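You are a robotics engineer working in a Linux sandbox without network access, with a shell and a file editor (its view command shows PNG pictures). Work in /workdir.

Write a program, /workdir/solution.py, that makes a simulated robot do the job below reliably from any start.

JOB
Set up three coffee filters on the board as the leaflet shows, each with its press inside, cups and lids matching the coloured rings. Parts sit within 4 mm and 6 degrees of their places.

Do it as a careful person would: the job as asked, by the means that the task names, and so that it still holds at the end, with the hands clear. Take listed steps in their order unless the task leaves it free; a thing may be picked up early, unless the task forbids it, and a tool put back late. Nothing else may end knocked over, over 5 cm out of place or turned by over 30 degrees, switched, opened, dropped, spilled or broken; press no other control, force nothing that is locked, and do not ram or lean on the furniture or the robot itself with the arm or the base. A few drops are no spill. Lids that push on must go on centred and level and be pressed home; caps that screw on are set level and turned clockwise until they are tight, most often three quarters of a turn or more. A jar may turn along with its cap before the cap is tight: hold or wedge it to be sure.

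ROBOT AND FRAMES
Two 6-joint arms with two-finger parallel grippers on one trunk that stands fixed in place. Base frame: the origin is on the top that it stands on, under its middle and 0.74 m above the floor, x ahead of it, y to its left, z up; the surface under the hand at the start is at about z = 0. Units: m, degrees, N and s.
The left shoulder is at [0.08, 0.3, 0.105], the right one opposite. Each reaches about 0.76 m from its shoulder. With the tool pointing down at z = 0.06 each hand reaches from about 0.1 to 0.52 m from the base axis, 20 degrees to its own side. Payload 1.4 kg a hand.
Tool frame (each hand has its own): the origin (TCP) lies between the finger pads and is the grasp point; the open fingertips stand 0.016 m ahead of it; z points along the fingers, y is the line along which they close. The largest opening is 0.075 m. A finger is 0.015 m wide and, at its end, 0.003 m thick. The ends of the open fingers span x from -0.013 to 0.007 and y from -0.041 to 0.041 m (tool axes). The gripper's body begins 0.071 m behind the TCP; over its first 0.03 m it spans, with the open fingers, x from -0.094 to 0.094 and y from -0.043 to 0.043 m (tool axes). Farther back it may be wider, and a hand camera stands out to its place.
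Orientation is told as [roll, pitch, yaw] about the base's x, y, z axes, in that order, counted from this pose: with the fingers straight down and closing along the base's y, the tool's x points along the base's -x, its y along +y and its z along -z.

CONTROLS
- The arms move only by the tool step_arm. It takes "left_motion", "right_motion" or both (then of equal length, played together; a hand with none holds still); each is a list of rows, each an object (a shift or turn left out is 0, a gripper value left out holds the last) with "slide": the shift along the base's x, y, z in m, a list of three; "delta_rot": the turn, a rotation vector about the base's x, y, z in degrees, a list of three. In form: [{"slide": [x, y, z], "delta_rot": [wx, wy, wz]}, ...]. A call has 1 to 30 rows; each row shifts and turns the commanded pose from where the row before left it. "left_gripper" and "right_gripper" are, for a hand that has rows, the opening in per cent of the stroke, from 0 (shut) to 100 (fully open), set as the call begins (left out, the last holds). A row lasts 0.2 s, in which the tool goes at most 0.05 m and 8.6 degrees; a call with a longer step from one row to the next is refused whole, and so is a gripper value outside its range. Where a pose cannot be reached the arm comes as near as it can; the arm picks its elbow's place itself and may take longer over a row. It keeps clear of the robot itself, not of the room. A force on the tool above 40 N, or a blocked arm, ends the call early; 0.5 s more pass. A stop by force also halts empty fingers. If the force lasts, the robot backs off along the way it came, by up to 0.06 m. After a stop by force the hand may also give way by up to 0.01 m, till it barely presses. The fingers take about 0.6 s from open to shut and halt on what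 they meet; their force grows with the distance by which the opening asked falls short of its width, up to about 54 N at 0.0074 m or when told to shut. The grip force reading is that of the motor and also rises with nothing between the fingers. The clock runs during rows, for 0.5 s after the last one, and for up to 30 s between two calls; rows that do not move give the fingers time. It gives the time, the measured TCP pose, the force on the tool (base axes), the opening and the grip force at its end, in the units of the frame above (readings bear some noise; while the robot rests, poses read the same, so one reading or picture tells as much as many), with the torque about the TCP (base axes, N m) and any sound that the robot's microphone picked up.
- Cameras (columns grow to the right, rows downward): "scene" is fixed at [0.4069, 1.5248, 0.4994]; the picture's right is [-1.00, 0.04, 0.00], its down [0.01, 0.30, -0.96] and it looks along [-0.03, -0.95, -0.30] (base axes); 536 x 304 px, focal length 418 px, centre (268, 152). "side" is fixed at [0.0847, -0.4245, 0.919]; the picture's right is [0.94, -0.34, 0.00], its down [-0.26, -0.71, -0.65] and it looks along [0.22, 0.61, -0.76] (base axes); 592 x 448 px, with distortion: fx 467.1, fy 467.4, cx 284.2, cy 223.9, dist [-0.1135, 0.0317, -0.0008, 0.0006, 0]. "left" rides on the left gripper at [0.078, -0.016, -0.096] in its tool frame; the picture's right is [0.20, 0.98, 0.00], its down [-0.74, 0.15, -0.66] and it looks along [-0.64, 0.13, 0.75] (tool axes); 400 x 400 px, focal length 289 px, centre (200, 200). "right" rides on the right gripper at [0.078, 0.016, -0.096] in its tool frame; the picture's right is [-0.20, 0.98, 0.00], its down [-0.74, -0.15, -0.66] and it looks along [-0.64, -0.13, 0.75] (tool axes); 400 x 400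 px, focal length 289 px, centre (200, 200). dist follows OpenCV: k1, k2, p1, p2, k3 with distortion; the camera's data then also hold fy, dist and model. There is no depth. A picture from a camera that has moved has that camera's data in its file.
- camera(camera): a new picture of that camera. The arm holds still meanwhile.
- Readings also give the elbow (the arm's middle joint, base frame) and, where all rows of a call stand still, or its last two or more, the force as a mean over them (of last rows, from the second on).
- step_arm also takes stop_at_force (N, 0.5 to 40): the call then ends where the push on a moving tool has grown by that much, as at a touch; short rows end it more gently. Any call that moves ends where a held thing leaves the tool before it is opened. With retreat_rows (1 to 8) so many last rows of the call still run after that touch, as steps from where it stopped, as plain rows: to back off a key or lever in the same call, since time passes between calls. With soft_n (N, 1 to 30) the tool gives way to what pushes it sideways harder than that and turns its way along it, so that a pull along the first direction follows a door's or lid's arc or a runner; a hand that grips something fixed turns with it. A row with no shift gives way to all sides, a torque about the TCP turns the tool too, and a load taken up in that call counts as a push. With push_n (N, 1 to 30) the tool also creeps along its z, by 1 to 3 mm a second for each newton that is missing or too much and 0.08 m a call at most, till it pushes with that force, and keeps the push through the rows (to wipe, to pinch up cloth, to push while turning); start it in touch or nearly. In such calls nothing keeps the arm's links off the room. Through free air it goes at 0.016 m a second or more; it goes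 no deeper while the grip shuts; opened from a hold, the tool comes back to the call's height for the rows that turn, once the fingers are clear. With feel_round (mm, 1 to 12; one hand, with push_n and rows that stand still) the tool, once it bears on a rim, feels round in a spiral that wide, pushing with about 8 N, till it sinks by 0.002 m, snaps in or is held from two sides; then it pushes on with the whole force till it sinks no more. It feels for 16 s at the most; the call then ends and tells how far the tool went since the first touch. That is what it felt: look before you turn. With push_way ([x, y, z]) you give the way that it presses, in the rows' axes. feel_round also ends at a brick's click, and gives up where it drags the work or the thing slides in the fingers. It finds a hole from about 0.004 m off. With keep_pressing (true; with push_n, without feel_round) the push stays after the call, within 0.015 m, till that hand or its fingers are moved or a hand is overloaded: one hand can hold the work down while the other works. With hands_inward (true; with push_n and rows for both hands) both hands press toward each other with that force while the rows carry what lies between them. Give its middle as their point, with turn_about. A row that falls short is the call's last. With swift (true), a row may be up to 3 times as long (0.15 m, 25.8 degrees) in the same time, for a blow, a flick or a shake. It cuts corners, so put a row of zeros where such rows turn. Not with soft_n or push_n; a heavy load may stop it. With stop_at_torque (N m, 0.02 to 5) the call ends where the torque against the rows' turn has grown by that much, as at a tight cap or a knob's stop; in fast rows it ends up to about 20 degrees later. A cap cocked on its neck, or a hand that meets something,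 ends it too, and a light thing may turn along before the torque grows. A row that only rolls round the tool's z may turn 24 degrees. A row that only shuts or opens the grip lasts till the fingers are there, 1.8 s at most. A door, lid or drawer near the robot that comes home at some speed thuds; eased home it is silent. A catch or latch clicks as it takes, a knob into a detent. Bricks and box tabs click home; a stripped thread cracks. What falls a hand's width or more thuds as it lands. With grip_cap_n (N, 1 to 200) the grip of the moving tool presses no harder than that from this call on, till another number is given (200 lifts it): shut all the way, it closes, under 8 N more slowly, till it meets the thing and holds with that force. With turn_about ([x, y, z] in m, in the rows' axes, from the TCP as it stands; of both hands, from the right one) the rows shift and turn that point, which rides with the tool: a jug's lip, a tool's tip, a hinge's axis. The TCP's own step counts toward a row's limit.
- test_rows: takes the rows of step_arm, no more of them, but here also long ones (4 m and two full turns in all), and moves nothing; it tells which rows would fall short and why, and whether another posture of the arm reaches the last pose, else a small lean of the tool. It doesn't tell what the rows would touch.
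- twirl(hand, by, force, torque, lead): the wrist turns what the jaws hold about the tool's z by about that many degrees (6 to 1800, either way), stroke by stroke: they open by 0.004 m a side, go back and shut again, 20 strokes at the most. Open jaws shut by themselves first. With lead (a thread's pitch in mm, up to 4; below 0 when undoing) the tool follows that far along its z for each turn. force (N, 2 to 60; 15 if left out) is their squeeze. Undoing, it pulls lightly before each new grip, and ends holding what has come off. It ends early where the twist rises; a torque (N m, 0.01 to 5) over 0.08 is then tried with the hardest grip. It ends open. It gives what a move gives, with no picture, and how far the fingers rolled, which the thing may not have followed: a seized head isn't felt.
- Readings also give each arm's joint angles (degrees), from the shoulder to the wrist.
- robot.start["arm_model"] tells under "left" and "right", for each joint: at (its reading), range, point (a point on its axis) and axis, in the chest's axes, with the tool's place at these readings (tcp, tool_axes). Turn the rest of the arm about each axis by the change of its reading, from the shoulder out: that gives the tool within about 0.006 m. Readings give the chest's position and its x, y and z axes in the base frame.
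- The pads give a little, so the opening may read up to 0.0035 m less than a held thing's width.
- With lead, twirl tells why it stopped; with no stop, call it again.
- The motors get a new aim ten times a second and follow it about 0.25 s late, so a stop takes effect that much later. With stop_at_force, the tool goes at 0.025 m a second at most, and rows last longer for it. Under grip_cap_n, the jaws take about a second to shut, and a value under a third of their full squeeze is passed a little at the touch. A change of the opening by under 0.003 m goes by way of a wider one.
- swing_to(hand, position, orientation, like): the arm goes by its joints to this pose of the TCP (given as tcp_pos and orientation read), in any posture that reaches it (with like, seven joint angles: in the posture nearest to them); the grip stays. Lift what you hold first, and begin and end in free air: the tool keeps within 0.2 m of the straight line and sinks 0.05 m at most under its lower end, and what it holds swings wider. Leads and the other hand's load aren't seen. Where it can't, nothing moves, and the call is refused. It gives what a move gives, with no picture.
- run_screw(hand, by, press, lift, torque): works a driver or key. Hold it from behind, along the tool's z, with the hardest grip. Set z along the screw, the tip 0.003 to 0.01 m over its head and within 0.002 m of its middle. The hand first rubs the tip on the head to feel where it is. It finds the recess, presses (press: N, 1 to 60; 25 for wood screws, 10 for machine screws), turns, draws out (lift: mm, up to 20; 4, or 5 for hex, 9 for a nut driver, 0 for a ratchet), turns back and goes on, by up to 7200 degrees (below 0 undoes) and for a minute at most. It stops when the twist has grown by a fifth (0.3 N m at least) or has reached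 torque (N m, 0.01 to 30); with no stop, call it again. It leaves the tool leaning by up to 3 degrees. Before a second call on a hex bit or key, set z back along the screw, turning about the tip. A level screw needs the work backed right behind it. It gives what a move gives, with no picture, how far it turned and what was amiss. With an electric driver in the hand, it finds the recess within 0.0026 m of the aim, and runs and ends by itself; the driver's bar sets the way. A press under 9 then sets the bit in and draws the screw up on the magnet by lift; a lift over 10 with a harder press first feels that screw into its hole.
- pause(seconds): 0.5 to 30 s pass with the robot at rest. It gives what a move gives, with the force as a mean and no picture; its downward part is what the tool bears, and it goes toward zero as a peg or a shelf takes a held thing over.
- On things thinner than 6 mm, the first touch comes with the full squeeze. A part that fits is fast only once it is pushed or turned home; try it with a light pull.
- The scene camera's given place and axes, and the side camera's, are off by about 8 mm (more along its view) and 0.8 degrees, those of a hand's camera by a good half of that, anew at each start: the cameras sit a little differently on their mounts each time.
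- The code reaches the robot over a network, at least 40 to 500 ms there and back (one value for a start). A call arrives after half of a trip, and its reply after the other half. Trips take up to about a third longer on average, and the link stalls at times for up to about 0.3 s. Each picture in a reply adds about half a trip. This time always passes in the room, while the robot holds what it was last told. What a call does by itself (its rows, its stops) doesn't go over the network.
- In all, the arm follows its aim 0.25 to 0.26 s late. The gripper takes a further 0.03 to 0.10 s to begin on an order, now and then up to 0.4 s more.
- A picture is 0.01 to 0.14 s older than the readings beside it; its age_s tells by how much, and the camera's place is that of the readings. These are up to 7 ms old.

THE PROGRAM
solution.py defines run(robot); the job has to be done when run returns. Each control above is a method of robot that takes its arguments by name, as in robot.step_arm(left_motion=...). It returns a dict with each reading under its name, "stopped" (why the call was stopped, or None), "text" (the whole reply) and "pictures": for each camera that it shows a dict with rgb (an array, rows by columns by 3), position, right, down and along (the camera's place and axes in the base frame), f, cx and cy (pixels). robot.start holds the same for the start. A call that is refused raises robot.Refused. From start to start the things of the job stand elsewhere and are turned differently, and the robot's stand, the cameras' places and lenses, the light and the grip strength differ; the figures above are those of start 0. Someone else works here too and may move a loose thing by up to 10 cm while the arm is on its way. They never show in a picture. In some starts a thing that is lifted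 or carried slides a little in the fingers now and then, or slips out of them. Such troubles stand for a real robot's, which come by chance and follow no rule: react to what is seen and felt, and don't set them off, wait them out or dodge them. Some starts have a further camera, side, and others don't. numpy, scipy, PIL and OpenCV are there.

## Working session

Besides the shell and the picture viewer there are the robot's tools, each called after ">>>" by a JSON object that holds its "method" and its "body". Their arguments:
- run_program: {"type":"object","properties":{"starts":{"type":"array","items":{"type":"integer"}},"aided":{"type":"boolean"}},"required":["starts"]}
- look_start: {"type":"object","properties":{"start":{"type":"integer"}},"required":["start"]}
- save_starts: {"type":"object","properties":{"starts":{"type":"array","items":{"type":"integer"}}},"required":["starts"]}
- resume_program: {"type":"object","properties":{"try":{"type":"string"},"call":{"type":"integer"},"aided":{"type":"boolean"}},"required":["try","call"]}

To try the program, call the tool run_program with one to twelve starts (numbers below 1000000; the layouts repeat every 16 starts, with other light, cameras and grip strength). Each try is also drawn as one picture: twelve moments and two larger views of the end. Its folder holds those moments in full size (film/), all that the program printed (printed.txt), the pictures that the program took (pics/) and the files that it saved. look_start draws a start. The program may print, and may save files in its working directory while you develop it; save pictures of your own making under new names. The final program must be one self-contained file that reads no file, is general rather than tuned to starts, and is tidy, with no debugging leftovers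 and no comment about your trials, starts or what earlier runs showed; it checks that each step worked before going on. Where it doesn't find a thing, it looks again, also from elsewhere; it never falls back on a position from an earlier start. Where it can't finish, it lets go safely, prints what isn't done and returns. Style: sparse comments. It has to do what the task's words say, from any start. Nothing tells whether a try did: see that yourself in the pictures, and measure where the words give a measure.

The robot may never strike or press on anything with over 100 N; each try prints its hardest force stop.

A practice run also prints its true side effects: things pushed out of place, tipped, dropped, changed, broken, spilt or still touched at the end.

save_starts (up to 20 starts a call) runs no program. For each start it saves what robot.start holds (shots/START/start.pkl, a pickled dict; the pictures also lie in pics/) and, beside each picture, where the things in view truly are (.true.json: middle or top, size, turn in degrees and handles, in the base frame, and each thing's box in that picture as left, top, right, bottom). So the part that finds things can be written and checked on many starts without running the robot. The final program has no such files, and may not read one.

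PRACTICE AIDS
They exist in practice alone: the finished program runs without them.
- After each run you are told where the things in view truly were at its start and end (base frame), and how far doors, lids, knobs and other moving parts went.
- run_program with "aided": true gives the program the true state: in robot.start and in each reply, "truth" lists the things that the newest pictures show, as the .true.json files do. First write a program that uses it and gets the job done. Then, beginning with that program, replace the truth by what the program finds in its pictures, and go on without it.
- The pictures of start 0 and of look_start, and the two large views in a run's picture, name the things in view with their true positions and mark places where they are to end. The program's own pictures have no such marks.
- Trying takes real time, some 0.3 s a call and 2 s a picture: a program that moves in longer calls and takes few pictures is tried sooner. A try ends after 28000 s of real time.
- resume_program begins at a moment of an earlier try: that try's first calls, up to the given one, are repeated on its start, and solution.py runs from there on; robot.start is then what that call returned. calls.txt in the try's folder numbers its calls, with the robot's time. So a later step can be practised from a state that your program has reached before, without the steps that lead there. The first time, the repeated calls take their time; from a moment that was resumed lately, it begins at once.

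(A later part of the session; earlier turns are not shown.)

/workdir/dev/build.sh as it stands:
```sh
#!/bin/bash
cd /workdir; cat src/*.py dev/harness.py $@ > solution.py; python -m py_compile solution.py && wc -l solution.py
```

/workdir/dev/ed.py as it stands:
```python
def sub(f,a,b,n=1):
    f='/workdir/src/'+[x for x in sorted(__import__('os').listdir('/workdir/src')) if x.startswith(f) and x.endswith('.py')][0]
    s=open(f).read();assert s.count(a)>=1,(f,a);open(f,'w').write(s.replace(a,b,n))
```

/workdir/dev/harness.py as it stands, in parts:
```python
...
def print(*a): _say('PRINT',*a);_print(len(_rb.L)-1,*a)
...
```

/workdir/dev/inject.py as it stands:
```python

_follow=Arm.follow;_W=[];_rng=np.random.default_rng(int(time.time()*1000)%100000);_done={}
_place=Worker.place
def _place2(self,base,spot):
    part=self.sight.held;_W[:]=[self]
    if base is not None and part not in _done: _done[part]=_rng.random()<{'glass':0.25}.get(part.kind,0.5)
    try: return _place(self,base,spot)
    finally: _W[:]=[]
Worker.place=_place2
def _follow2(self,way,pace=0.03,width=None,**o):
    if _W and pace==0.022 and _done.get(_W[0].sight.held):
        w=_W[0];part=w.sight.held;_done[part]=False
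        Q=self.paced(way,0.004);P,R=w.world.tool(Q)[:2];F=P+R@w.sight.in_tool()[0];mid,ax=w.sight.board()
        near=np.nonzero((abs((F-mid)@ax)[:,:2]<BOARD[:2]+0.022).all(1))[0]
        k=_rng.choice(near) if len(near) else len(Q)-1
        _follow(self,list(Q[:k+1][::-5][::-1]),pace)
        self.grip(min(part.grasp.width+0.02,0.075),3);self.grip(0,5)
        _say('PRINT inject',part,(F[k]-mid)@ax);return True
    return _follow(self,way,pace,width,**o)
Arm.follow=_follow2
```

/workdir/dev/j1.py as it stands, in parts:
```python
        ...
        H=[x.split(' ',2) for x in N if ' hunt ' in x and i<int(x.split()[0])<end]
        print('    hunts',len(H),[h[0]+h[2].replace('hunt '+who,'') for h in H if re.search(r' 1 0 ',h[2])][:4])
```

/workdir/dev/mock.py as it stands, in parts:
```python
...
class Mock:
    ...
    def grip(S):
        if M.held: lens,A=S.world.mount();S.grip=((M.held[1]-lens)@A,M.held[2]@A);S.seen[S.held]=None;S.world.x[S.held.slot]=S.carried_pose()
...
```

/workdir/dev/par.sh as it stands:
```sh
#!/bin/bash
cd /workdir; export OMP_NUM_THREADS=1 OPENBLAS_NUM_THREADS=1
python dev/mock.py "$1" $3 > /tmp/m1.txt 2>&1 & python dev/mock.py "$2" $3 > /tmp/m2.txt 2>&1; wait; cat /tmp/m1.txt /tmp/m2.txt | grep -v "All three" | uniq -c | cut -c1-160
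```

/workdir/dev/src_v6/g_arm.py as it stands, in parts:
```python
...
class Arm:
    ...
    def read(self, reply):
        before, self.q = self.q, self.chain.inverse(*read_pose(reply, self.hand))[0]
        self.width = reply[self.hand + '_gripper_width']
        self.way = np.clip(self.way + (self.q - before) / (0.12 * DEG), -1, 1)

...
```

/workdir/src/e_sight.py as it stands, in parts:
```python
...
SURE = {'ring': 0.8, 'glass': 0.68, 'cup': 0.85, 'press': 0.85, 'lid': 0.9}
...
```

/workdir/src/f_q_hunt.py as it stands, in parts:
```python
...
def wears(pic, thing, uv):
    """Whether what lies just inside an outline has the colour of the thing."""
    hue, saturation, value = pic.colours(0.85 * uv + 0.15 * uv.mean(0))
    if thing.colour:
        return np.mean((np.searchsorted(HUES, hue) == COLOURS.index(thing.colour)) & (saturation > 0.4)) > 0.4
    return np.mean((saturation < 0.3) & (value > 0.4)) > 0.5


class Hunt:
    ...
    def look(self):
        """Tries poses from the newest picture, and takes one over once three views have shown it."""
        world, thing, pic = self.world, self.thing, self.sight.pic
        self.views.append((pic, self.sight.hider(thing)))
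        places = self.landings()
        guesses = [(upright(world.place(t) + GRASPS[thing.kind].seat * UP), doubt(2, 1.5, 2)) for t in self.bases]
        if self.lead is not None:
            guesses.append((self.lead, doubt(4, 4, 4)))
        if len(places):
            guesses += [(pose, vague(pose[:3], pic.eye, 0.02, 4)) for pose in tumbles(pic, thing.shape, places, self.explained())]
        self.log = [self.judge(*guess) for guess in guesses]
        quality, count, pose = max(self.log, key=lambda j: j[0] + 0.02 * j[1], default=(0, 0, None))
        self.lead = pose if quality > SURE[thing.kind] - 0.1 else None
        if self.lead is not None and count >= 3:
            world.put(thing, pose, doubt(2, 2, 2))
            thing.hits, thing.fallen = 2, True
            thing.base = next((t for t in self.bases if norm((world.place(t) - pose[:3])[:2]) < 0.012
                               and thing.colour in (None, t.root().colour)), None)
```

View /workdir/view/a.png

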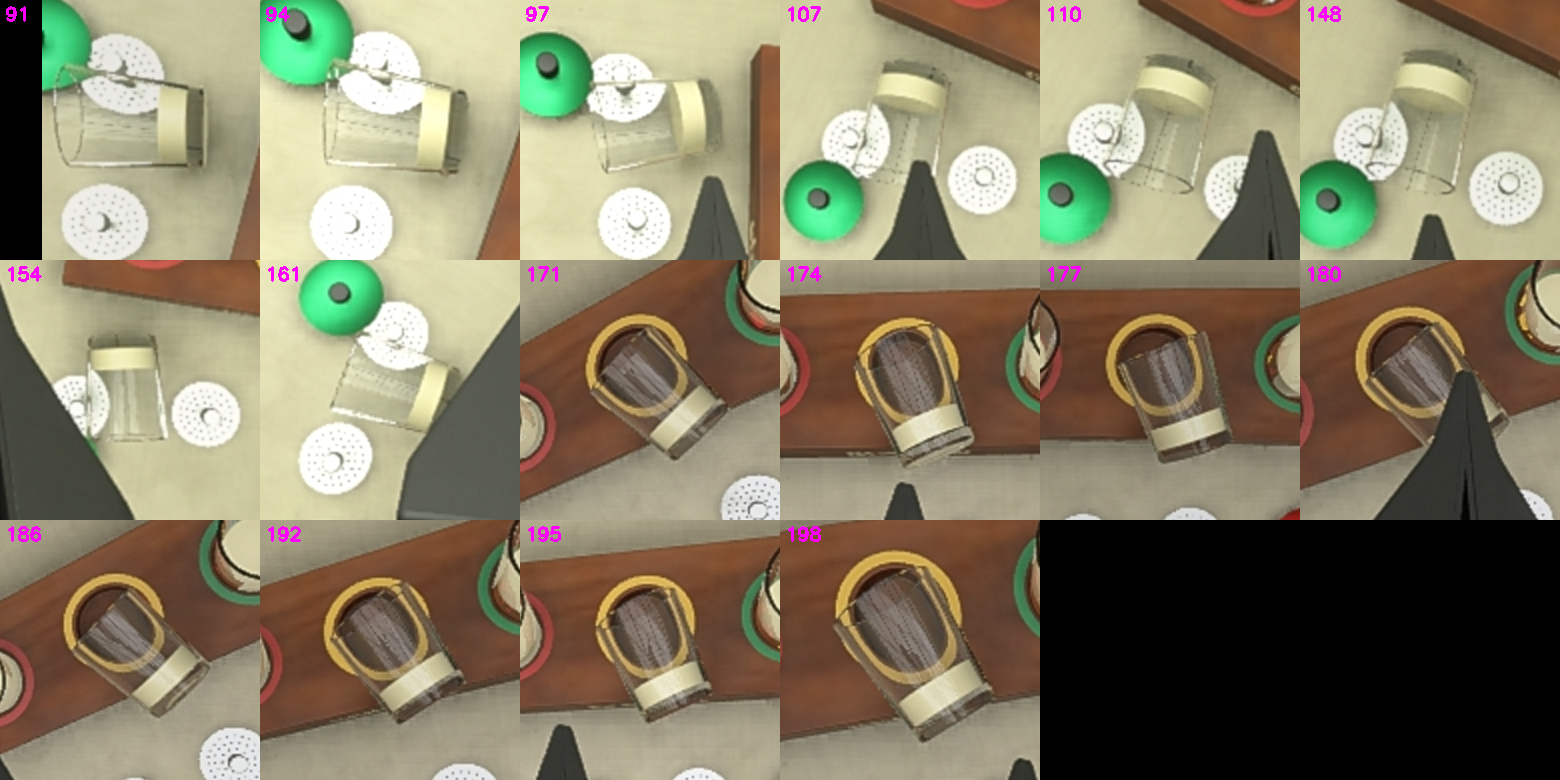

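```bash
cd /workdir && cat > /tmp/e.py <<'E'
exec(open('/workdir/dev/ed.py').read())
sub('f_q',"quality > SURE[thing.kind] - 0.1","quality > (0.7 if thing.kind == 'glass' else 0.76)")
sub('f_q',"return np.mean((saturation < 0.3) & (value > 0.4)) > 0.5","return thing.kind == 'glass' or np.mean((saturation < 0.3) & (value > 0.4)) > 0.5")
s=open('dev/inject.py').read()
s=s.replace("{'glass':0.25}.get(part.kind,0.5)","{'glass':0.08,'cup':0.35,'press':0.3,'lid':0.6}[part.kind]")
s=s.replace("k=_rng.choice(near) if len(near) else len(Q)-1","k=_rng.choice(near) if len(near) and _rng.random()<0.6 else _rng.integers(len(Q))")
s=s.replace("self.grip(min(part.grasp.width+0.02,0.075),3);self.grip(0,5)","self.grip(min(part.grasp.width+0.02,0.075),4);self.width=0")
open('dev/inject.py','w').write(s)
s=open('dev/j1.py').read()
s=s[:s.index("        print('    hunts'")]+"        print('    hunts',len(H),[h[0]+h[2].replace('hunt '+who,'').replace('np.float64','') for h in H][-1:],[x.split(' ',3)[0]+' '+x.split(' ',3)[3][:40] for x in N if 'PRINT' in x and 'slipped' not in x and 'inject' not in x and i<int(x.split()[0])<end][:3])\n"
open('dev/j1.py','w').write(s)
E
python /tmp/e.py; timeout 400 dev/par.sh "[0,5]" "[9,14]" 0.5 | grep -v "(moved"; dev/build.sh dev/inject.py
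```

```text
      1 0 calls 279 t 418 cpu 28 refusals 0
      1   (slip)
      1 the press slipped out
      1   (slip)
      1 the press slipped out
      1 the green lid is not where it was
      1 5 calls 346 t 508 cpu 32 refusals 0
      1 the red cup is not where it was
      1   (slip)
      1 the red cup slipped out
      1 the red lid is not where it was
      1 the green lid is not where it was
      1 9 calls 346 t 516 cpu 36 refusals 0
      1 the gold lid is not where it was
      1 14 calls 293 t 441 cpu 25 refusals 0
1945 solution.py
```

>>> {"method": "run_program", "body": {"starts": [0,1,2,3,4,5,6,7,9,10,11,12], "aided": true}}

```text
start 0: the program ran to its end; ended at 632 s after 366 calls; force stops 0; side effects: none; picture: runs/023_start0/film.png
truly, at the start (base frame, m): milk glass middle [0.412, 0.58, 0.038], turned -125.0 degrees; red filter cup middle [0.223, 0.058, 0.029], turned -134.0 degrees; filter press middle [0.299, 0.34, 0.014], turned -118.0 degrees; red filter lid middle [0.219, 0.21, 0.014], turned -133.0 degrees; milk glass middle [0.262, -0.047, 0.038], turned -143.0 degrees; gold filter cup middle [0.638, 0.337, 0.029], turned -161.0 degrees; filter press middle [0.264, 0.269, 0.014], turned -139.0 degrees; gold filter lid middle [0.163, 0.125, 0.014], turned -125.0 degrees; milk glass middle [0.531, 0.382, 0.038], turned -145.0 degrees; green filter cup middle [0.127, -0.067, 0.029], turned -144.0 degrees; filter press middle [0.342, 0.411, 0.014], turned -119.0 degrees; green filter lid middle [0.465, 0.471, 0.014], turned -138.0 degrees; coffee board middle [0.385, 0.209, 0.016], turned -135.0 degrees; condensed milk tin middle [0.364, -0.421, 0.043], turned -117.0 degrees; roast coffee tin middle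 [0.293, -0.491, 0.043], turned -113.0 degrees; leaflet middle [0.676, 0.03, 0.133], turned -139.0 degrees
truly, at the end (base frame, m): milk glass middle [0.311, 0.134, 0.057], turned 163.0 degrees; red filter cup middle [0.46, 0.283, 0.117], turned -79.0 degrees; filter press middle [0.459, 0.282, 0.124], turned -136.0 degrees; red filter lid middle [0.219, 0.21, 0.014], turned -133.0 degrees; milk glass middle [0.385, 0.209, 0.057], turned -114.0 degrees; gold filter cup middle [0.385, 0.209, 0.117], turned -161.0 degrees; filter press middle [0.264, 0.269, 0.014], turned -139.0 degrees; gold filter lid middle [0.163, 0.125, 0.014], turned -125.0 degrees; milk glass middle [0.459, 0.283, 0.057], turned -157.0 degrees; green filter cup middle [0.311, 0.133, 0.117], turned -50.0 degrees; filter press middle [0.342, 0.411, 0.014], turned -119.0 degrees; green filter lid middle [0.465, 0.471, 0.014], turned -138.0 degrees; roast coffee tin middle [0.293, -0.491, 0.043], turned -113.0 degrees; condensed milk tin middle [0.364, -0.421, 0.043], turned -117.0 degrees; coffee board middle [0.385, 0.209, 0.016], turned -135.0 degrees; peppercorn tin middle [0.032, -0.753, 0.043], turned -157.0 degrees
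124 the red cup slipped out
148 the glass is not where it was
226 the green cup slipped out
246 no posture to set the green cup down
246 no posture to set the green cup down
246 no posture to set the green cup down
246 no posture to set the green cup down
322 the press slipped out
334 the press is not where it was
337 the press is not where it was
340 the press is not where it was
343 the press is not where it was
346 the press is not where it was
349 the press is not where it was
352 the press is not where it was
355 the press is not where it was
358 the press is not where it was
361 the press is not where it was
364 the press is not where it was
364 gave up on the press of the red ring
366 Not done: press on the red ring, press on the gold ring, press on the green ring, lid on the red ring, lid on the gold ring, lid on the green ring

start 1: the program ran to its end; ended at 825 s after 287 calls; force stops 0; side effects: none; picture: runs/023_start1/film.png
truly, at the start (base frame, m): milk glass middle [0.394, 0.479, 0.038], turned -167.0 degrees; red filter cup middle [0.054, 0.132, 0.029], turned -148.0 degrees; filter press middle [0.319, 0.268, 0.014], turned -140.0 degrees; red filter lid middle [0.206, 0.144, 0.014], turned -161.0 degrees; milk glass middle [0.278, -0.069, 0.038], turned -146.0 degrees; gold filter cup middle [0.637, 0.399, 0.029], turned -157.0 degrees; filter press middle [0.268, 0.205, 0.014], turned -150.0 degrees; gold filter lid middle [0.18, 0.004, 0.014], turned -135.0 degrees; milk glass middle [0.58, 0.281, 0.038], turned -164.0 degrees; green filter cup middle [0.177, -0.133, 0.029], turned -146.0 degrees; filter press middle [0.376, 0.324, 0.014], turned -132.0 degrees; green filter lid middle [0.499, 0.394, 0.014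], turned -138.0 degrees; condensed milk tin middle [0.364, -0.491, 0.043], turned -117.0 degrees; roast coffee tin middle [0.293, -0.562, 0.043], turned -113.0 degrees; leaflet middle [0.658, -0.048, 0.133], turned -123.0 degrees; coffee board middle [0.385, 0.138, 0.016], turned -135.0 degrees
truly, at the end (base frame, m): milk glass middle [0.312, 0.063, 0.057], turned 121.0 degrees; red filter cup middle [0.458, 0.213, 0.117], turned -96.0 degrees; filter press middle [0.319, 0.268, 0.014], turned -140.0 degrees; red filter lid middle [0.206, 0.144, 0.014], turned -161.0 degrees; milk glass middle [0.384, 0.138, 0.057], turned -113.0 degrees; gold filter cup middle [0.384, 0.138, 0.117], turned 166.0 degrees; filter press middle [0.268, 0.205, 0.014], turned -150.0 degrees; gold filter lid middle [0.18, 0.004, 0.014], turned -135.0 degrees; milk glass middle [0.459, 0.212, 0.057], turned -175.0 degrees; green filter cup middle [0.311, 0.063, 0.117], turned -114.0 degrees; filter press middle [0.42, 0.276, 0.027], turned -139.0 degrees; green filter lid middle [0.499, 0.394, 0.014], turned -138.0 degrees; roast coffee tin middle [0.293, -0.562, 0.043], turned -113.0 degrees; condensed milk tin middle [0.364, -0.491, 0.043], turned -117.0 degrees
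195 the press slipped out
287 not to be found: press
287 gave up on the press of the red ring
287 Not done: press on the red ring, press on the gold ring, press on the green ring, lid on the red ring, lid on the gold ring, lid on the green ring

start 2: the program ran to its end; ended at 905 s after 377 calls; force stops 0; side effects: none; picture: runs/023_start2/film.png
truly, at the start (base frame, m): milk glass middle [0.345, 0.504, 0.038], turned -164.0 degrees; red filter cup middle [0.073, 0.067, 0.029], turned -137.0 degrees; filter press middle [0.305, 0.351, 0.014], turned -143.0 degrees; red filter lid middle [0.181, 0.229, 0.014], turned -121.0 degrees; milk glass middle [0.256, 0.006, 0.038], turned -138.0 degrees; gold filter cup middle [0.542, 0.495, 0.029], turned -117.0 degrees; filter press middle [0.288, 0.27, 0.014], turned -137.0 degrees; gold filter lid middle [0.106, 0.175, 0.014], turned -140.0 degrees; milk glass middle [0.556, 0.359, 0.038], turned -142.0 degrees; green filter cup middle [0.143, -0.065, 0.029], turned -139.0 degrees; filter press middle [0.382, 0.378, 0.014], turned -121.0 degrees; green filter lid middle [0.441, 0.435, 0.014], turned -142.0 degrees; coffee board middle [0.385, 0.209, 0.016], turned -135.0 degrees; condensed milk tin middle [0.364, -0.421, 0.043], turned -117.0 degrees; roast coffee tin middle [0.293, -0.491, 0.043], turned -113.0 degrees; leaflet middle [0.566, -0.049, 0.133], turned -136.0 degrees
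truly, at the end (base frame, m): milk glass middle [0.311, 0.135, 0.057], turned 125.0 degrees; red filter cup middle [0.459, 0.283, 0.117], turned -22.0 degrees; filter press middle [0.31, 0.134, 0.124], turned 174.0 degrees; red filter lid middle [0.181, 0.229, 0.014], turned -121.0 degrees; milk glass middle [0.385, 0.209, 0.057], turned -97.0 degrees; gold filter cup middle [0.385, 0.209, 0.117], turned -155.0 degrees; filter press middle [0.386, 0.209, 0.124], turned -146.0 degrees; gold filter lid middle [0.106, 0.175, 0.014], turned -140.0 degrees; milk glass middle [0.459, 0.283, 0.057], turned -116.0 degrees; green filter cup middle [0.311, 0.135, 0.117], turned -71.0 degrees; filter press middle [0.46, 0.284, 0.124], turned -142.0 degrees; green filter lid middle [0.441, 0.435, 0.014], turned -142.0 degrees; roast coffee tin middle [0.293, -0.491, 0.043], turned -113.0 degrees; condensed milk tin middle [0.364, -0.421, 0.043], turned -117.0 degrees; peppercorn tin middle [0.032, -0.753, 0.043], turned -157.0 degrees; coffee board middle [0.385, 0.209, 0.016], turned -135.0 degrees
26 the glass is not where it was
120 the red cup slipped out
220 the green cup slipped out
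293 the press slipped out
331 the press slipped out
344 the press is not where it was
347 the press is not where it was
350 the press is not where it was
353 the press is not where it was
356 the press is not where it was
359 the press is not where it was
362 the press is not where it was
365 the press is not where it was
368 the press is not where it was
371 the press is not where it was
374 the press is not where it was
374 gave up on the press of the green ring
377 Not done: press on the green ring, lid on the red ring, lid on the gold ring, lid on the green ring

start 3: the program ran to its end; ended at 814 s after 320 calls; force stops 0; side effects: none; picture: runs/023_start3/film.png
truly, at the start (base frame, m): milk glass middle [0.481, 0.548, 0.038], turned -163.0 degrees; red filter cup middle [0.046, 0.097, 0.029], turned -129.0 degrees; filter press middle [0.329, 0.314, 0.014], turned -143.0 degrees; red filter lid middle [0.184, 0.234, 0.014], turned -158.0 degrees; milk glass middle [0.298, -0.024, 0.038], turned -132.0 degrees; gold filter cup middle [0.604, 0.509, 0.029], turned -119.0 degrees; filter press middle [0.286, 0.249, 0.014], turned -139.0 degrees; gold filter lid middle [0.142, 0.136, 0.014], turned -141.0 degrees; milk glass middle [0.556, 0.354, 0.038], turned -123.0 degrees; green filter cup middle [0.146, -0.052, 0.029], turned -141.0 degrees; filter press middle [0.29, 0.397, 0.014], turned -114.0 degrees; green filter lid middle [0.451, 0.45, 0.014], turned -142.0 degrees; coffee board middle [0.385, 0.209, 0.016], turned -135.0 degrees; condensed milk tin middle [0.364, -0.421, 0.043], turned -117.0 degrees; roast coffee tin middle [0.293, -0.491, 0.043], turned -113.0 degrees; leaflet middle [0.633, -0.011, 0.133],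 turned -137.0 degrees
truly, at the end (base frame, m): milk glass middle [0.31, 0.134, 0.057], turned 133.0 degrees; red filter cup middle [0.46, 0.283, 0.117], turned -91.0 degrees; filter press middle [0.382, 0.504, 0.014], turned -156.0 degrees; red filter lid middle [0.185, 0.237, 0.014], turned -160.0 degrees; milk glass middle [0.386, 0.208, 0.057], turned -105.0 degrees; gold filter cup middle [0.386, 0.208, 0.117], turned -151.0 degrees; filter press middle [0.329, 0.459, 0.014], turned -149.0 degrees; gold filter lid middle [0.107, 0.115, 0.014], turned 166.0 degrees; milk glass middle [0.46, 0.283, 0.057], turned -131.0 degrees; green filter cup middle [0.311, 0.134, 0.117], turned -99.0 degrees; filter press middle [0.29, 0.397, 0.014], turned -114.0 degrees; green filter lid middle [0.451, 0.45, 0.014], turned -142.0 degrees; roast coffee tin middle [0.293, -0.491, 0.043], turned -113.0 degrees; condensed milk tin middle [0.364, -0.421, 0.043], turned -117.0 degrees; coffee board middle [0.385, 0.209, 0.016], turned -135.0 degrees; peppercorn tin middle [0.032, -0.753, 0.043], turned -157.0 degrees
86 the glass slipped out
95 the glass is not where it was
143 the red cup slipped out
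162 no posture to set the red cup down
162 no posture to set the red cup down
162 no posture to set the red cup down
209 no posture to set the red cup down
320 the press is out of reach
320 the press is out of reach
320 the press is out of reach
320 the press is out of reach
320 the press is out of reach
320 the press is out of reach
320 the press is out of reach
320 the press is out of reach
320 the press is out of reach
320 the press is out of reach
320 the press is out of reach
320 the press is out of reach
320 gave up on the press of the red ring
320 Not done: press on the red ring, press on the gold ring, press on the green ring, lid on the red ring, lid on the gold ring, lid on the green ring

start 4: the program ran to its end; ended at 512 s after 312 calls; force stops 0; side effects: none; picture: runs/023_start4/film.png
truly, at the start (base frame, m): milk glass middle [0.478, 0.529, 0.038], turned -141.0 degrees; red filter cup middle [0.052, 0.148, 0.029], turned -116.0 degrees; filter press middle [0.319, 0.335, 0.014], turned -138.0 degrees; red filter lid middle [0.206, 0.22, 0.014], turned -114.0 degrees; milk glass middle [0.226, 0.018, 0.038], turned -129.0 degrees; gold filter cup middle [0.713, 0.384, 0.029], turned -169.0 degrees; filter press middle [0.295, 0.261, 0.014], turned -130.0 degrees; gold filter lid middle [0.113, 0.111, 0.014], turned -125.0 degrees; milk glass middle [0.572, 0.232, 0.038], turned -115.0 degrees; green filter cup middle [0.295, -0.057, 0.029], turned -131.0 degrees; filter press middle [0.395, 0.372, 0.014], turned -125.0 degrees; green filter lid middle [0.345, 0.447, 0.014], turned -121.0 degrees; coffee board middle [0.385, 0.209, 0.016], turned -135.0 degrees; condensed milk tin middle [0.364, -0.421, 0.043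], turned -117.0 degrees; leaflet middle [0.663, -0.006, 0.133], turned -137.0 degrees
truly, at the end (base frame, m): milk glass middle [0.311, 0.134, 0.057], turned 159.0 degrees; red filter cup middle [0.46, 0.282, 0.117], turned -56.0 degrees; filter press middle [0.32, 0.222, 0.045], turned -165.0 degrees; red filter lid middle [0.206, 0.22, 0.014], turned -114.0 degrees; milk glass middle [0.386, 0.208, 0.057], turned -86.0 degrees; gold filter cup middle [0.387, 0.208, 0.117], turned 175.0 degrees; filter press middle [0.387, 0.207, 0.124], turned -137.0 degrees; gold filter lid middle [0.113, 0.111, 0.014], turned -125.0 degrees; milk glass middle [0.46, 0.283, 0.057], turned -75.0 degrees; green filter cup middle [0.311, 0.133, 0.117], turned -117.0 degrees; filter press middle [0.459, 0.281, 0.124], turned -104.0 degrees; green filter lid middle [0.345, 0.447, 0.014], turned -121.0 degrees; roast coffee tin middle [0.293, -0.491, 0.043], turned -113.0 degrees; condensed milk tin middle [0.364, -0.421, 0.043], turned -117.0 degrees; coffee board middle [0.385, 0.209, 0.016], turned -135.0 degrees; leaflet middle [0.663, -0.006, 0.133], turned -137.0 degrees
303 the press slipped out
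312 the press is out of reach
312 the press is out of reach
312 the press is out of reach
312 the press is out of reach
312 the press is out of reach
312 the press is out of reach
312 the press is out of reach
312 the press is out of reach
312 the press is out of reach
312 the press is out of reach
312 the press is out of reach
312 gave up on the press of the green ring
312 Not done: press on the green ring, lid on the red ring, lid on the gold ring, lid on the green ring

start 5: the program ran to its end; ended at 861 s after 511 calls; force stops 0; side effects: none; picture: runs/023_start5/film.png
truly, at the start (base frame, m): milk glass middle [0.088, -0.127, 0.038], turned -41.0 degrees; red filter cup middle [0.555, -0.509, 0.029], turned -13.0 degrees; filter press middle [0.286, -0.265, 0.014], turned -38.0 degrees; red filter lid middle [0.36, -0.375, 0.014], turned -27.0 degrees; milk glass middle [0.603, -0.322, 0.038], turned -66.0 degrees; gold filter cup middle [0.135, 0.044, 0.029], turned -37.0 degrees; filter press middle [0.386, -0.287, 0.014], turned -41.0 degrees; gold filter lid middle [0.474, -0.416, 0.014], turned -50.0 degrees; milk glass middle [0.292, -0.004, 0.038], turned -29.0 degrees; green filter cup middle [0.699, -0.427, 0.029], turned -34.0 degrees; filter press middle [0.224, -0.219, 0.014], turned -24.0 degrees; green filter lid middle [0.198, -0.048, 0.014], turned -48.0 degrees; leaflet middle [0.571, 0.152, 0.133], turned -58.0 degrees; coffee board middle [0.428, -0.18, 0.016], turned -45.0 degrees
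truly, at the end (base frame, m): milk glass middle [0.502, -0.255, 0.057], turned -90.0 degrees; red filter cup middle [0.353, -0.107, 0.117], turned 43.0 degrees; filter press middle [0.503, -0.255, 0.124], turned -40.0 degrees; red filter lid middle [0.354, -0.106, 0.154], turned 16.0 degrees; milk glass middle [0.427, -0.181, 0.057], turned -26.0 degrees; gold filter cup middle [0.428, -0.18, 0.117], turned -97.0 degrees; filter press middle [0.428, -0.18, 0.124], turned -47.0 degrees; gold filter lid middle [0.429, -0.18, 0.154], turned -143.0 degrees; milk glass middle [0.354, -0.106, 0.057], turned -52.0 degrees; green filter cup middle [0.503, -0.255, 0.117], turned -5.0 degrees; filter press middle [0.353, -0.107, 0.124], turned 3.0 degrees; green filter lid middle [0.503, -0.254, 0.154], turned -124.0 degrees; coffee board middle [0.428, -0.18, 0.016], turned -45.0 degrees; lamp oil bottle middle [0.074, 0.781, 0.103], turned -23.0 degrees
255 the press slipped out
336 the red lid slipped out
372 the gold lid slipped out
467 the green lid slipped out
482 the fingers did not get round the green lid
511 All three filters are set up.

start 6: the program ran to its end; ended at 303 s after 163 calls; force stops 0; side effects: none; picture: runs/023_start6/film.png
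truly, at the start (base frame, m): milk glass middle [0.112, -0.048, 0.038], turned -47.0 degrees; red filter cup middle [0.611, -0.51, 0.029], turned -38.0 degrees; filter press middle [0.322, -0.225, 0.014], turned -48.0 degrees; red filter lid middle [0.431, -0.361, 0.014], turned -39.0 degrees; milk glass middle [0.63, -0.3, 0.038], turned -41.0 degrees; gold filter cup middle [0.144, 0.061, 0.029], turned -26.0 degrees; filter press middle [0.362, -0.284, 0.014], turned -59.0 degrees; gold filter lid middle [0.316, -0.425, 0.014], turned -71.0 degrees; milk glass middle [0.238, -0.024, 0.038], turned -43.0 degrees; green filter cup middle [0.702, -0.442, 0.029], turned -20.0 degrees; filter press middle [0.256, -0.268, 0.014], turned -52.0 degrees; green filter lid middle [0.168, -0.207, 0.014], turned -14.0 degrees; coffee board middle [0.428, -0.18, 0.016], turned -45.0 degrees; leaflet middle [0.59, 0.04, 0.133], turned -27.0 degrees
truly, at the end (base frame, m): milk glass middle [0.502, -0.256, 0.057], turned -178.0 degrees; red filter cup middle [0.17, -0.315, 0.029], turned 36.0 degrees; filter press middle [0.322, -0.225, 0.014], turned -48.0 degrees; red filter lid middle [0.431, -0.361, 0.014], turned -39.0 degrees; milk glass middle [0.429, -0.18, 0.057], turned 2.0 degrees; gold filter cup middle [0.144, 0.061, 0.029], turned -26.0 degrees; filter press middle [0.362, -0.284, 0.014], turned -59.0 degrees; gold filter lid middle [0.316, -0.425, 0.014], turned -71.0 degrees; milk glass middle [0.354, -0.105, 0.057], turned -66.0 degrees; green filter cup middle [0.702, -0.442, 0.029], turned -20.0 degrees; filter press middle [0.256, -0.292, 0.014], turned -49.0 degrees; green filter lid middle [0.168, -0.207, 0.014], turned -14.0 degrees; coffee board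 middle [0.428, -0.18, 0.016], turned -45.0 degrees; lamp oil bottle middle [0.074, 0.781, 0.103], turned -23.0 degrees; leaflet middle [0.59, 0.04, 0.133], turned -27.0 degrees
144 the red cup slipped out
163 the red cup is out of reach
163 the red cup is out of reach
163 the red cup is out of reach
163 the red cup is out of reach
163 the red cup is out of reach
163 the red cup is out of reach
163 the red cup is out of reach
163 the red cup is out of reach
163 the red cup is out of reach
163 the red cup is out of reach
163 the red cup is out of reach
163 gave up on the cup of the red ring
163 Not done: cup on the red ring, cup on the gold ring, cup on the green ring, press on the red ring, press on the gold ring, press on the green ring, lid on the red ring, lid on the gold ring, lid on the green ring

start 7: the program ran to its end; ended at 993 s after 296 calls; force stops 0; side effects: none; picture: runs/023_start7/film.png
truly, at the start (base frame, m): milk glass middle [0.489, 0.541, 0.038], turned -111.0 degrees; red filter cup middle [0.097, 0.062, 0.029], turned -127.0 degrees; filter press middle [0.295, 0.34, 0.014], turned -132.0 degrees; red filter lid middle [0.182, 0.234, 0.014], turned -132.0 degrees; milk glass middle [0.212, 0.045, 0.038], turned -124.0 degrees; gold filter cup middle [0.671, 0.448, 0.029], turned -100.0 degrees; filter press middle [0.243, 0.284, 0.014], turned -121.0 degrees; gold filter lid middle [0.137, 0.15, 0.014], turned -137.0 degrees; milk glass middle [0.576, 0.358, 0.038], turned -111.0 degrees; green filter cup middle [0.184, -0.097, 0.029], turned -166.0 degrees; filter press middle [0.337, 0.423, 0.014], turned -159.0 degrees; green filter lid middle [0.406, 0.495, 0.014], turned -146.0 degrees; condensed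 milk tin middle [0.364, -0.421, 0.043], turned -117.0 degrees; roast coffee tin middle [0.293, -0.491, 0.043], turned -113.0 degrees; leaflet middle [0.641, 0.005, 0.133], turned -137.0 degrees
truly, at the end (base frame, m): milk glass middle [0.312, 0.134, 0.057], turned -173.0 degrees; red filter cup middle [0.459, 0.283, 0.117], turned -35.0 degrees; filter press middle [0.455, 0.291, 0.122], turned -178.0 degrees; red filter lid middle [0.182, 0.234, 0.014], turned -132.0 degrees; milk glass middle [0.386, 0.208, 0.057], turned -81.0 degrees; gold filter cup middle [0.386, 0.209, 0.117], turned -130.0 degrees; filter press middle [0.243, 0.284, 0.014], turned -121.0 degrees; gold filter lid middle [0.137, 0.15, 0.014], turned -146.0 degrees; milk glass middle [0.46, 0.283, 0.057], turned -120.0 degrees; green filter cup middle [0.312, 0.134, 0.117], turned -136.0 degrees; filter press middle [0.337, 0.423, 0.014], turned -159.0 degrees; green filter lid middle [0.406, 0.495, 0.014], turned -146.0 degrees; roast coffee tin middle [0.293, -0.491, 0.043], turned -113.0 degrees; condensed milk tin middle [0.364, -0.421, 0.043], turned -117.0 degrees; peppercorn tin middle [0.032, -0.753, 0.043], turned -157.0 degrees
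111 the red cup slipped out
201 the press slipped out
296 not to be found: press
296 gave up on the press of the red ring
296 Not done: press on the red ring, press on the gold ring, press on the green ring, lid on the red ring, lid on the gold ring, lid on the green ring

start 9: the program ran to its end; ended at 767 s after 327 calls; force stops 0; side effects: none; picture: runs/023_start9/film.png
truly, at the start (base frame, m): milk glass middle [0.104, -0.165, 0.038], turned -58.0 degrees; red filter cup middle [0.52, -0.53, 0.029], turned -34.0 degrees; filter press middle [0.318, -0.252, 0.014], turned -48.0 degrees; red filter lid middle [0.297, -0.351, 0.014], turned -22.0 degrees; milk glass middle [0.618, -0.324, 0.038], turned -55.0 degrees; gold filter cup middle [0.156, 0.051, 0.029], turned -42.0 degrees; filter press middle [0.38, -0.299, 0.014], turned -51.0 degrees; gold filter lid middle [0.422, -0.469, 0.014], turned -72.0 degrees; milk glass middle [0.281, 0.009, 0.038], turned -30.0 degrees; green filter cup middle [0.698, -0.424, 0.029], turned -62.0 degrees; filter press middle [0.259, -0.196, 0.014], turned -58.0 degrees; green filter lid middle [0.183, -0.094, 0.014], turned -79.0 degrees; leaflet middle [0.572, 0.14, 0.133], turned -30.0 degrees
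truly, at the end (base frame, m): milk glass middle [0.503, -0.254, 0.057], turned -87.0 degrees; red filter cup middle [0.353, -0.107, 0.117], turned 25.0 degrees; filter press middle [0.328, -0.295, 0.014], turned -49.0 degrees; red filter lid middle [0.297, -0.351, 0.014], turned -22.0 degrees; milk glass middle [0.427, -0.18, 0.057], turned -20.0 degrees; gold filter cup middle [0.427, -0.18, 0.117], turned -102.0 degrees; filter press middle [0.38, -0.299, 0.014], turned -51.0 degrees; gold filter lid middle [0.422, -0.469, 0.014], turned -72.0 degrees; milk glass middle [0.353, -0.107, 0.057], turned 94.0 degrees; green filter cup middle [0.506, -0.276, 0.123], turned -48.0 degrees; filter press middle [0.182, -0.117, 0.014], turned -96.0 degrees; green filter lid middle [0.067, 0.001, 0.014], turned -154.0 degrees; coffee board middle [0.428, -0.18, 0.016], turned -45.0 degrees; lamp oil bottle middle [0.074, 0.781, 0.103], turned -23.0 degrees; leaflet middle [0.572, 0.14, 0.133], turned -30.0 degrees
42 the glass slipped out
48 the glass is not where it was
54 the glass is not where it was
60 the glass is not where it was
69 the glass is not where it was
110 the arm was stopped
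318 the green cup slipped out
327 the green cup is out of reach
327 the green cup is out of reach
327 the green cup is out of reach
327 the green cup is out of reach
327 the green cup is out of reach
327 the green cup is out of reach
327 the green cup is out of reach
327 the green cup is out of reach
327 the green cup is out of reach
327 the green cup is out of reach
327 gave up on the cup of the green ring
327 Not done: cup on the green ring, press on the red ring, press on the gold ring, press on the green ring, lid on the red ring, lid on the gold ring, lid on the green ring

start 10: the program ran to its end; ended at 919 s after 291 calls; force stops 0; side effects: none; picture: runs/023_start10/film.png
truly, at the start (base frame, m): milk glass middle [0.054, -0.095, 0.038], turned -41.0 degrees; red filter cup middle [0.435, -0.625, 0.029], turned -73.0 degrees; filter press middle [0.214, -0.347, 0.014], turned -34.0 degrees; red filter lid middle [0.273, -0.437, 0.014], turned -37.0 degrees; milk glass middle [0.572, -0.36, 0.038], turned -7.0 degrees; gold filter cup middle [0.13, 0.057, 0.029], turned -52.0 degrees; filter press middle [0.255, -0.291, 0.014], turned -46.0 degrees; gold filter lid middle [0.483, -0.457, 0.014], turned -58.0 degrees; milk glass middle [0.219, -0.062, 0.038], turned -24.0 degrees; green filter cup middle [0.563, -0.575, 0.029], turned -52.0 degrees; filter press middle [0.17, -0.25, 0.014], turned -39.0 degrees; green filter lid middle [0.151, -0.145, 0.014], turned -30.0 degrees; leaflet middle [0.572, 0.031, 0.133], turned -44.0 degrees; coffee board middle [0.357, -0.251, 0.016], turned -45.0 degrees
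truly, at the end (base frame, m): milk glass middle [0.431, -0.325, 0.057], turned -163.0 degrees; red filter cup middle [0.283, -0.176, 0.117], turned 50.0 degrees; filter press middle [0.214, -0.348, 0.014], turned -33.0 degrees; red filter lid middle [0.273, -0.437, 0.014], turned -37.0 degrees; milk glass middle [0.357, -0.251, 0.057], turned -3.0 degrees; gold filter cup middle [0.437, -0.014, 0.034], turned -112.0 degrees; filter press middle [0.221, -0.3, 0.014], turned -41.0 degrees; gold filter lid middle [0.483, -0.457, 0.014], turned -58.0 degrees; milk glass middle [0.283, -0.177, 0.057], turned -52.0 degrees; green filter cup middle [0.563, -0.575, 0.029], turned -52.0 degrees; filter press middle [0.17, -0.25, 0.014], turned -39.0 degrees; green filter lid middle [0.151, -0.145, 0.014], turned -30.0 degrees; coffee board middle [0.357, -0.251, 0.016], turned -45.0 degrees; lamp oil bottle middle [0.004, 0.711, 0.103], turned -23.0 degrees
60 the glass is not where it was
134 the red cup slipped out
197 the gold cup slipped out
291 not to be found: gold cup
291 gave up on the cup of the gold ring
291 Not done: cup on the gold ring, cup on the green ring, press on the red ring, press on the gold ring, press on the green ring, lid on the red ring, lid on the gold ring, lid on the green ring

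start 11: the program ran to its end; ended at 466 s after 262 calls; force stops 0; side effects: none; picture: runs/023_start11/film.png
truly, at the start (base frame, m): milk glass middle [0.016, -0.106, 0.038], turned -50.0 degrees; red filter cup middle [0.517, -0.5, 0.029], turned -62.0 degrees; filter press middle [0.237, -0.239, 0.014], turned -47.0 degrees; red filter lid middle [0.318, -0.374, 0.014], turned -68.0 degrees; milk glass middle [0.545, -0.303, 0.038], turned -32.0 degrees; gold filter cup middle [0.124, 0.057, 0.029], turned -36.0 degrees; filter press middle [0.277, -0.296, 0.014], turned -42.0 degrees; gold filter lid middle [0.378, -0.445, 0.014], turned -31.0 degrees; milk glass middle [0.222, 0.021, 0.038], turned -46.0 degrees; green filter cup middle [0.635, -0.436, 0.029], turned -76.0 degrees; filter press middle [0.171, -0.206, 0.014], turned -43.0 degrees; green filter lid middle [0.11, -0.135, 0.014], turned -69.0 degrees; leaflet middle [0.527, 0.027, 0.133], turned -25.0 degrees
truly, at the end (base frame, m): milk glass middle [0.432, -0.255, 0.057], turned -140.0 degrees; red filter cup middle [0.283, -0.105, 0.117], turned 8.0 degrees; filter press middle [0.229, -0.187, 0.013], turned -44.0 degrees; red filter lid middle [0.318, -0.374, 0.014], turned -68.0 degrees; milk glass middle [0.357, -0.18, 0.057], turned 0.0 degrees; gold filter cup middle [0.357, -0.18, 0.117], turned -79.0 degrees; filter press middle [0.277, -0.296, 0.014], turned -42.0 degrees; gold filter lid middle [0.378, -0.445, 0.014], turned -31.0 degrees; milk glass middle [0.283, -0.105, 0.057], turned -65.0 degrees; green filter cup middle [0.432, -0.255, 0.117], turned -65.0 degrees; filter press middle [0.171, -0.206, 0.014], turned -43.0 degrees; green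 filter lid middle [0.11, -0.135, 0.014], turned -69.0 degrees; coffee board middle [0.357, -0.18, 0.016], turned -45.0 degrees; leaflet middle [0.527, 0.027, 0.133], turned -25.0 degrees; lamp oil bottle middle [0.004, 0.781, 0.103], turned -23.0 degrees
93 the glass slipped out
99 the glass is not where it was
111 the glass is not where it was
117 the glass is not where it was
253 the press slipped out
262 the press is out of reach
262 the press is out of reach
262 the press is out of reach
262 the press is out of reach
262 the press is out of reach
262 the press is out of reach
262 the press is out of reach
262 the press is out of reach
262 the press is out of reach
262 the press is out of reach
262 the press is out of reach
262 gave up on the press of the red ring
262 Not done: press on the red ring, press on the gold ring, press on the green ring, lid on the red ring, lid on the gold ring, lid on the green ring

start 12: the program ran to its end; ended at 497 s after 210 calls; force stops 0; side effects: none; picture: runs/023_start12/film.png
truly, at the start (base frame, m): milk glass middle [0.523, 0.512, 0.038], turned -167.0 degrees; red filter cup middle [0.051, 0.142, 0.029], turned -117.0 degrees; filter press middle [0.353, 0.311, 0.014], turned -163.0 degrees; red filter lid middle [0.228, 0.179, 0.014], turned -132.0 degrees; milk glass middle [0.348, -0.066, 0.038], turned -97.0 degrees; gold filter cup middle [0.749, 0.373, 0.029], turned -136.0 degrees; filter press middle [0.315, 0.226, 0.014], turned -121.0 degrees; gold filter lid middle [0.194, 0.07, 0.014], turned -148.0 degrees; milk glass middle [0.621, 0.282, 0.038], turned -126.0 degrees; green filter cup middle [0.153, -0.038, 0.029], turned -100.0 degrees; filter press middle [0.428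, 0.346, 0.014], turned -125.0 degrees; green filter lid middle [0.583, 0.397, 0.014], turned -121.0 degrees; coffee board middle [0.421, 0.173, 0.016], turned -135.0 degrees; condensed milk tin middle [0.4, -0.456, 0.043], turned -117.0 degrees; roast coffee tin middle [0.329, -0.527, 0.043], turned -113.0 degrees; leaflet middle [0.654, -0.133, 0.133], turned -134.0 degrees
truly, at the end (base frame, m): milk glass middle [0.346, 0.099, 0.057], turned 132.0 degrees; red filter cup middle [0.495, 0.248, 0.117], turned -63.0 degrees; filter press middle [0.335, 0.32, 0.014], turned -163.0 degrees; red filter lid middle [0.228, 0.179, 0.014], turned -132.0 degrees; milk glass middle [0.421, 0.174, 0.057], turned -69.0 degrees; gold filter cup middle [0.377, 0.329, 0.03], turned -153.0 degrees; filter press middle [0.315, 0.226, 0.014], turned -121.0 degrees; gold filter lid middle [0.194, 0.07, 0.014], turned -148.0 degrees; milk glass middle [0.496, 0.248, 0.057], turned -130.0 degrees; green filter cup middle [0.153, -0.038, 0.029], turned -100.0 degrees; filter press middle [0.428, 0.346, 0.014], turned -125.0 degrees; green filter lid middle [0.583, 0.397, 0.014], turned -121.0 degrees; roast coffee tin middle [0.329, -0.527, 0.043], turned -113.0 degrees; condensed milk tin middle [0.4, -0.456, 0.043], turned -117.0 degrees; coffee board middle [0.421, 0.173, 0.016], turned -135.0 degrees; peppercorn tin middle [0.067, -0.788, 0.043], turned -157.0 degrees
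171 the gold cup slipped out
210 the gold cup is out of reach
210 the gold cup is out of reach
210 the gold cup is out of reach
210 the gold cup is out of reach
210 the gold cup is out of reach
210 the gold cup is out of reach
210 the gold cup is out of reach
210 the gold cup is out of reach
210 the gold cup is out of reach
210 the gold cup is out of reach
210 gave up on the cup of the gold ring
210 Not done: cup on the gold ring, cup on the green ring, press on the red ring, press on the gold ring, press on the green ring, lid on the red ring, lid on the gold ring, lid on the green ring
```

```bash
cd /workdir; ls; ls dev; wc -l src/*.py; cat dev/build.sh dev/final.sh; ls runs 2>/dev/null | tail -5
```

```text
__pycache__
dev
mont.py
pics
runs
shots
solution.py
src
start0
view
a1.py
a10.py
a11.py
a12.py
a13.py
a14.py
a15.py
a16.py
a2.py
a3.py
a4.py
a5.py
a6.py
a7.py
a8.py
a9.py
an.py
base.py
build.sh
cal.py
drop.py
e1.py
e2.py
e3.py
ed.py
final.sh
fit0.py
g1.py
g2.py
g3.py
g4.py
g5.py
g6.py
guard.npy
h1.py
h2.sh
h3.py
h4.py
harness.py
i1.py
i2.py
i3.py
i4.py
inject.py
j1.py
lib.py
mock.py
p4.pkl
p4b.pkl
p_self.py
p_self2.py
p_sync.py
p_trim.py
par.sh
plot.py
self.pkl
self2.pkl
sol_v1.py
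src_v2
src_v3
src_v4
src_v5
src_v6
sum.sh
t1.py
t10.py
t11.py
t12.py
t13.py
t14.py
t15.py
t16.py
t17.py
t2.py
t3.py
t4.py
t5.py
t6.py
t7.py
t8.py
t9.py
v.py
w1.py
  145 src/a_geom.py
  184 src/b_shapes.py
  195 src/c_vision.py
  178 src/d_world.py
  265 src/e_sight.py
  286 src/f_plan.py
  103 src/f_q_hunt.py
  112 src/g_arm.py
  424 src/h_job.py
 1892 total
#!/bin/bash
cd /workdir; cat src/*.py dev/harness.py $@ > solution.py; python -m py_compile solution.py && wc -l solution.py
#!/bin/bash
cd /workdir; cat src/*.py | grep -vE "self\.note\(|self\.log\b|self\.dbg\b" > solution.py; python -m py_compile solution.py && wc -l solution.py
023_start4
023_start5
023_start6
023_start7
023_start9
```

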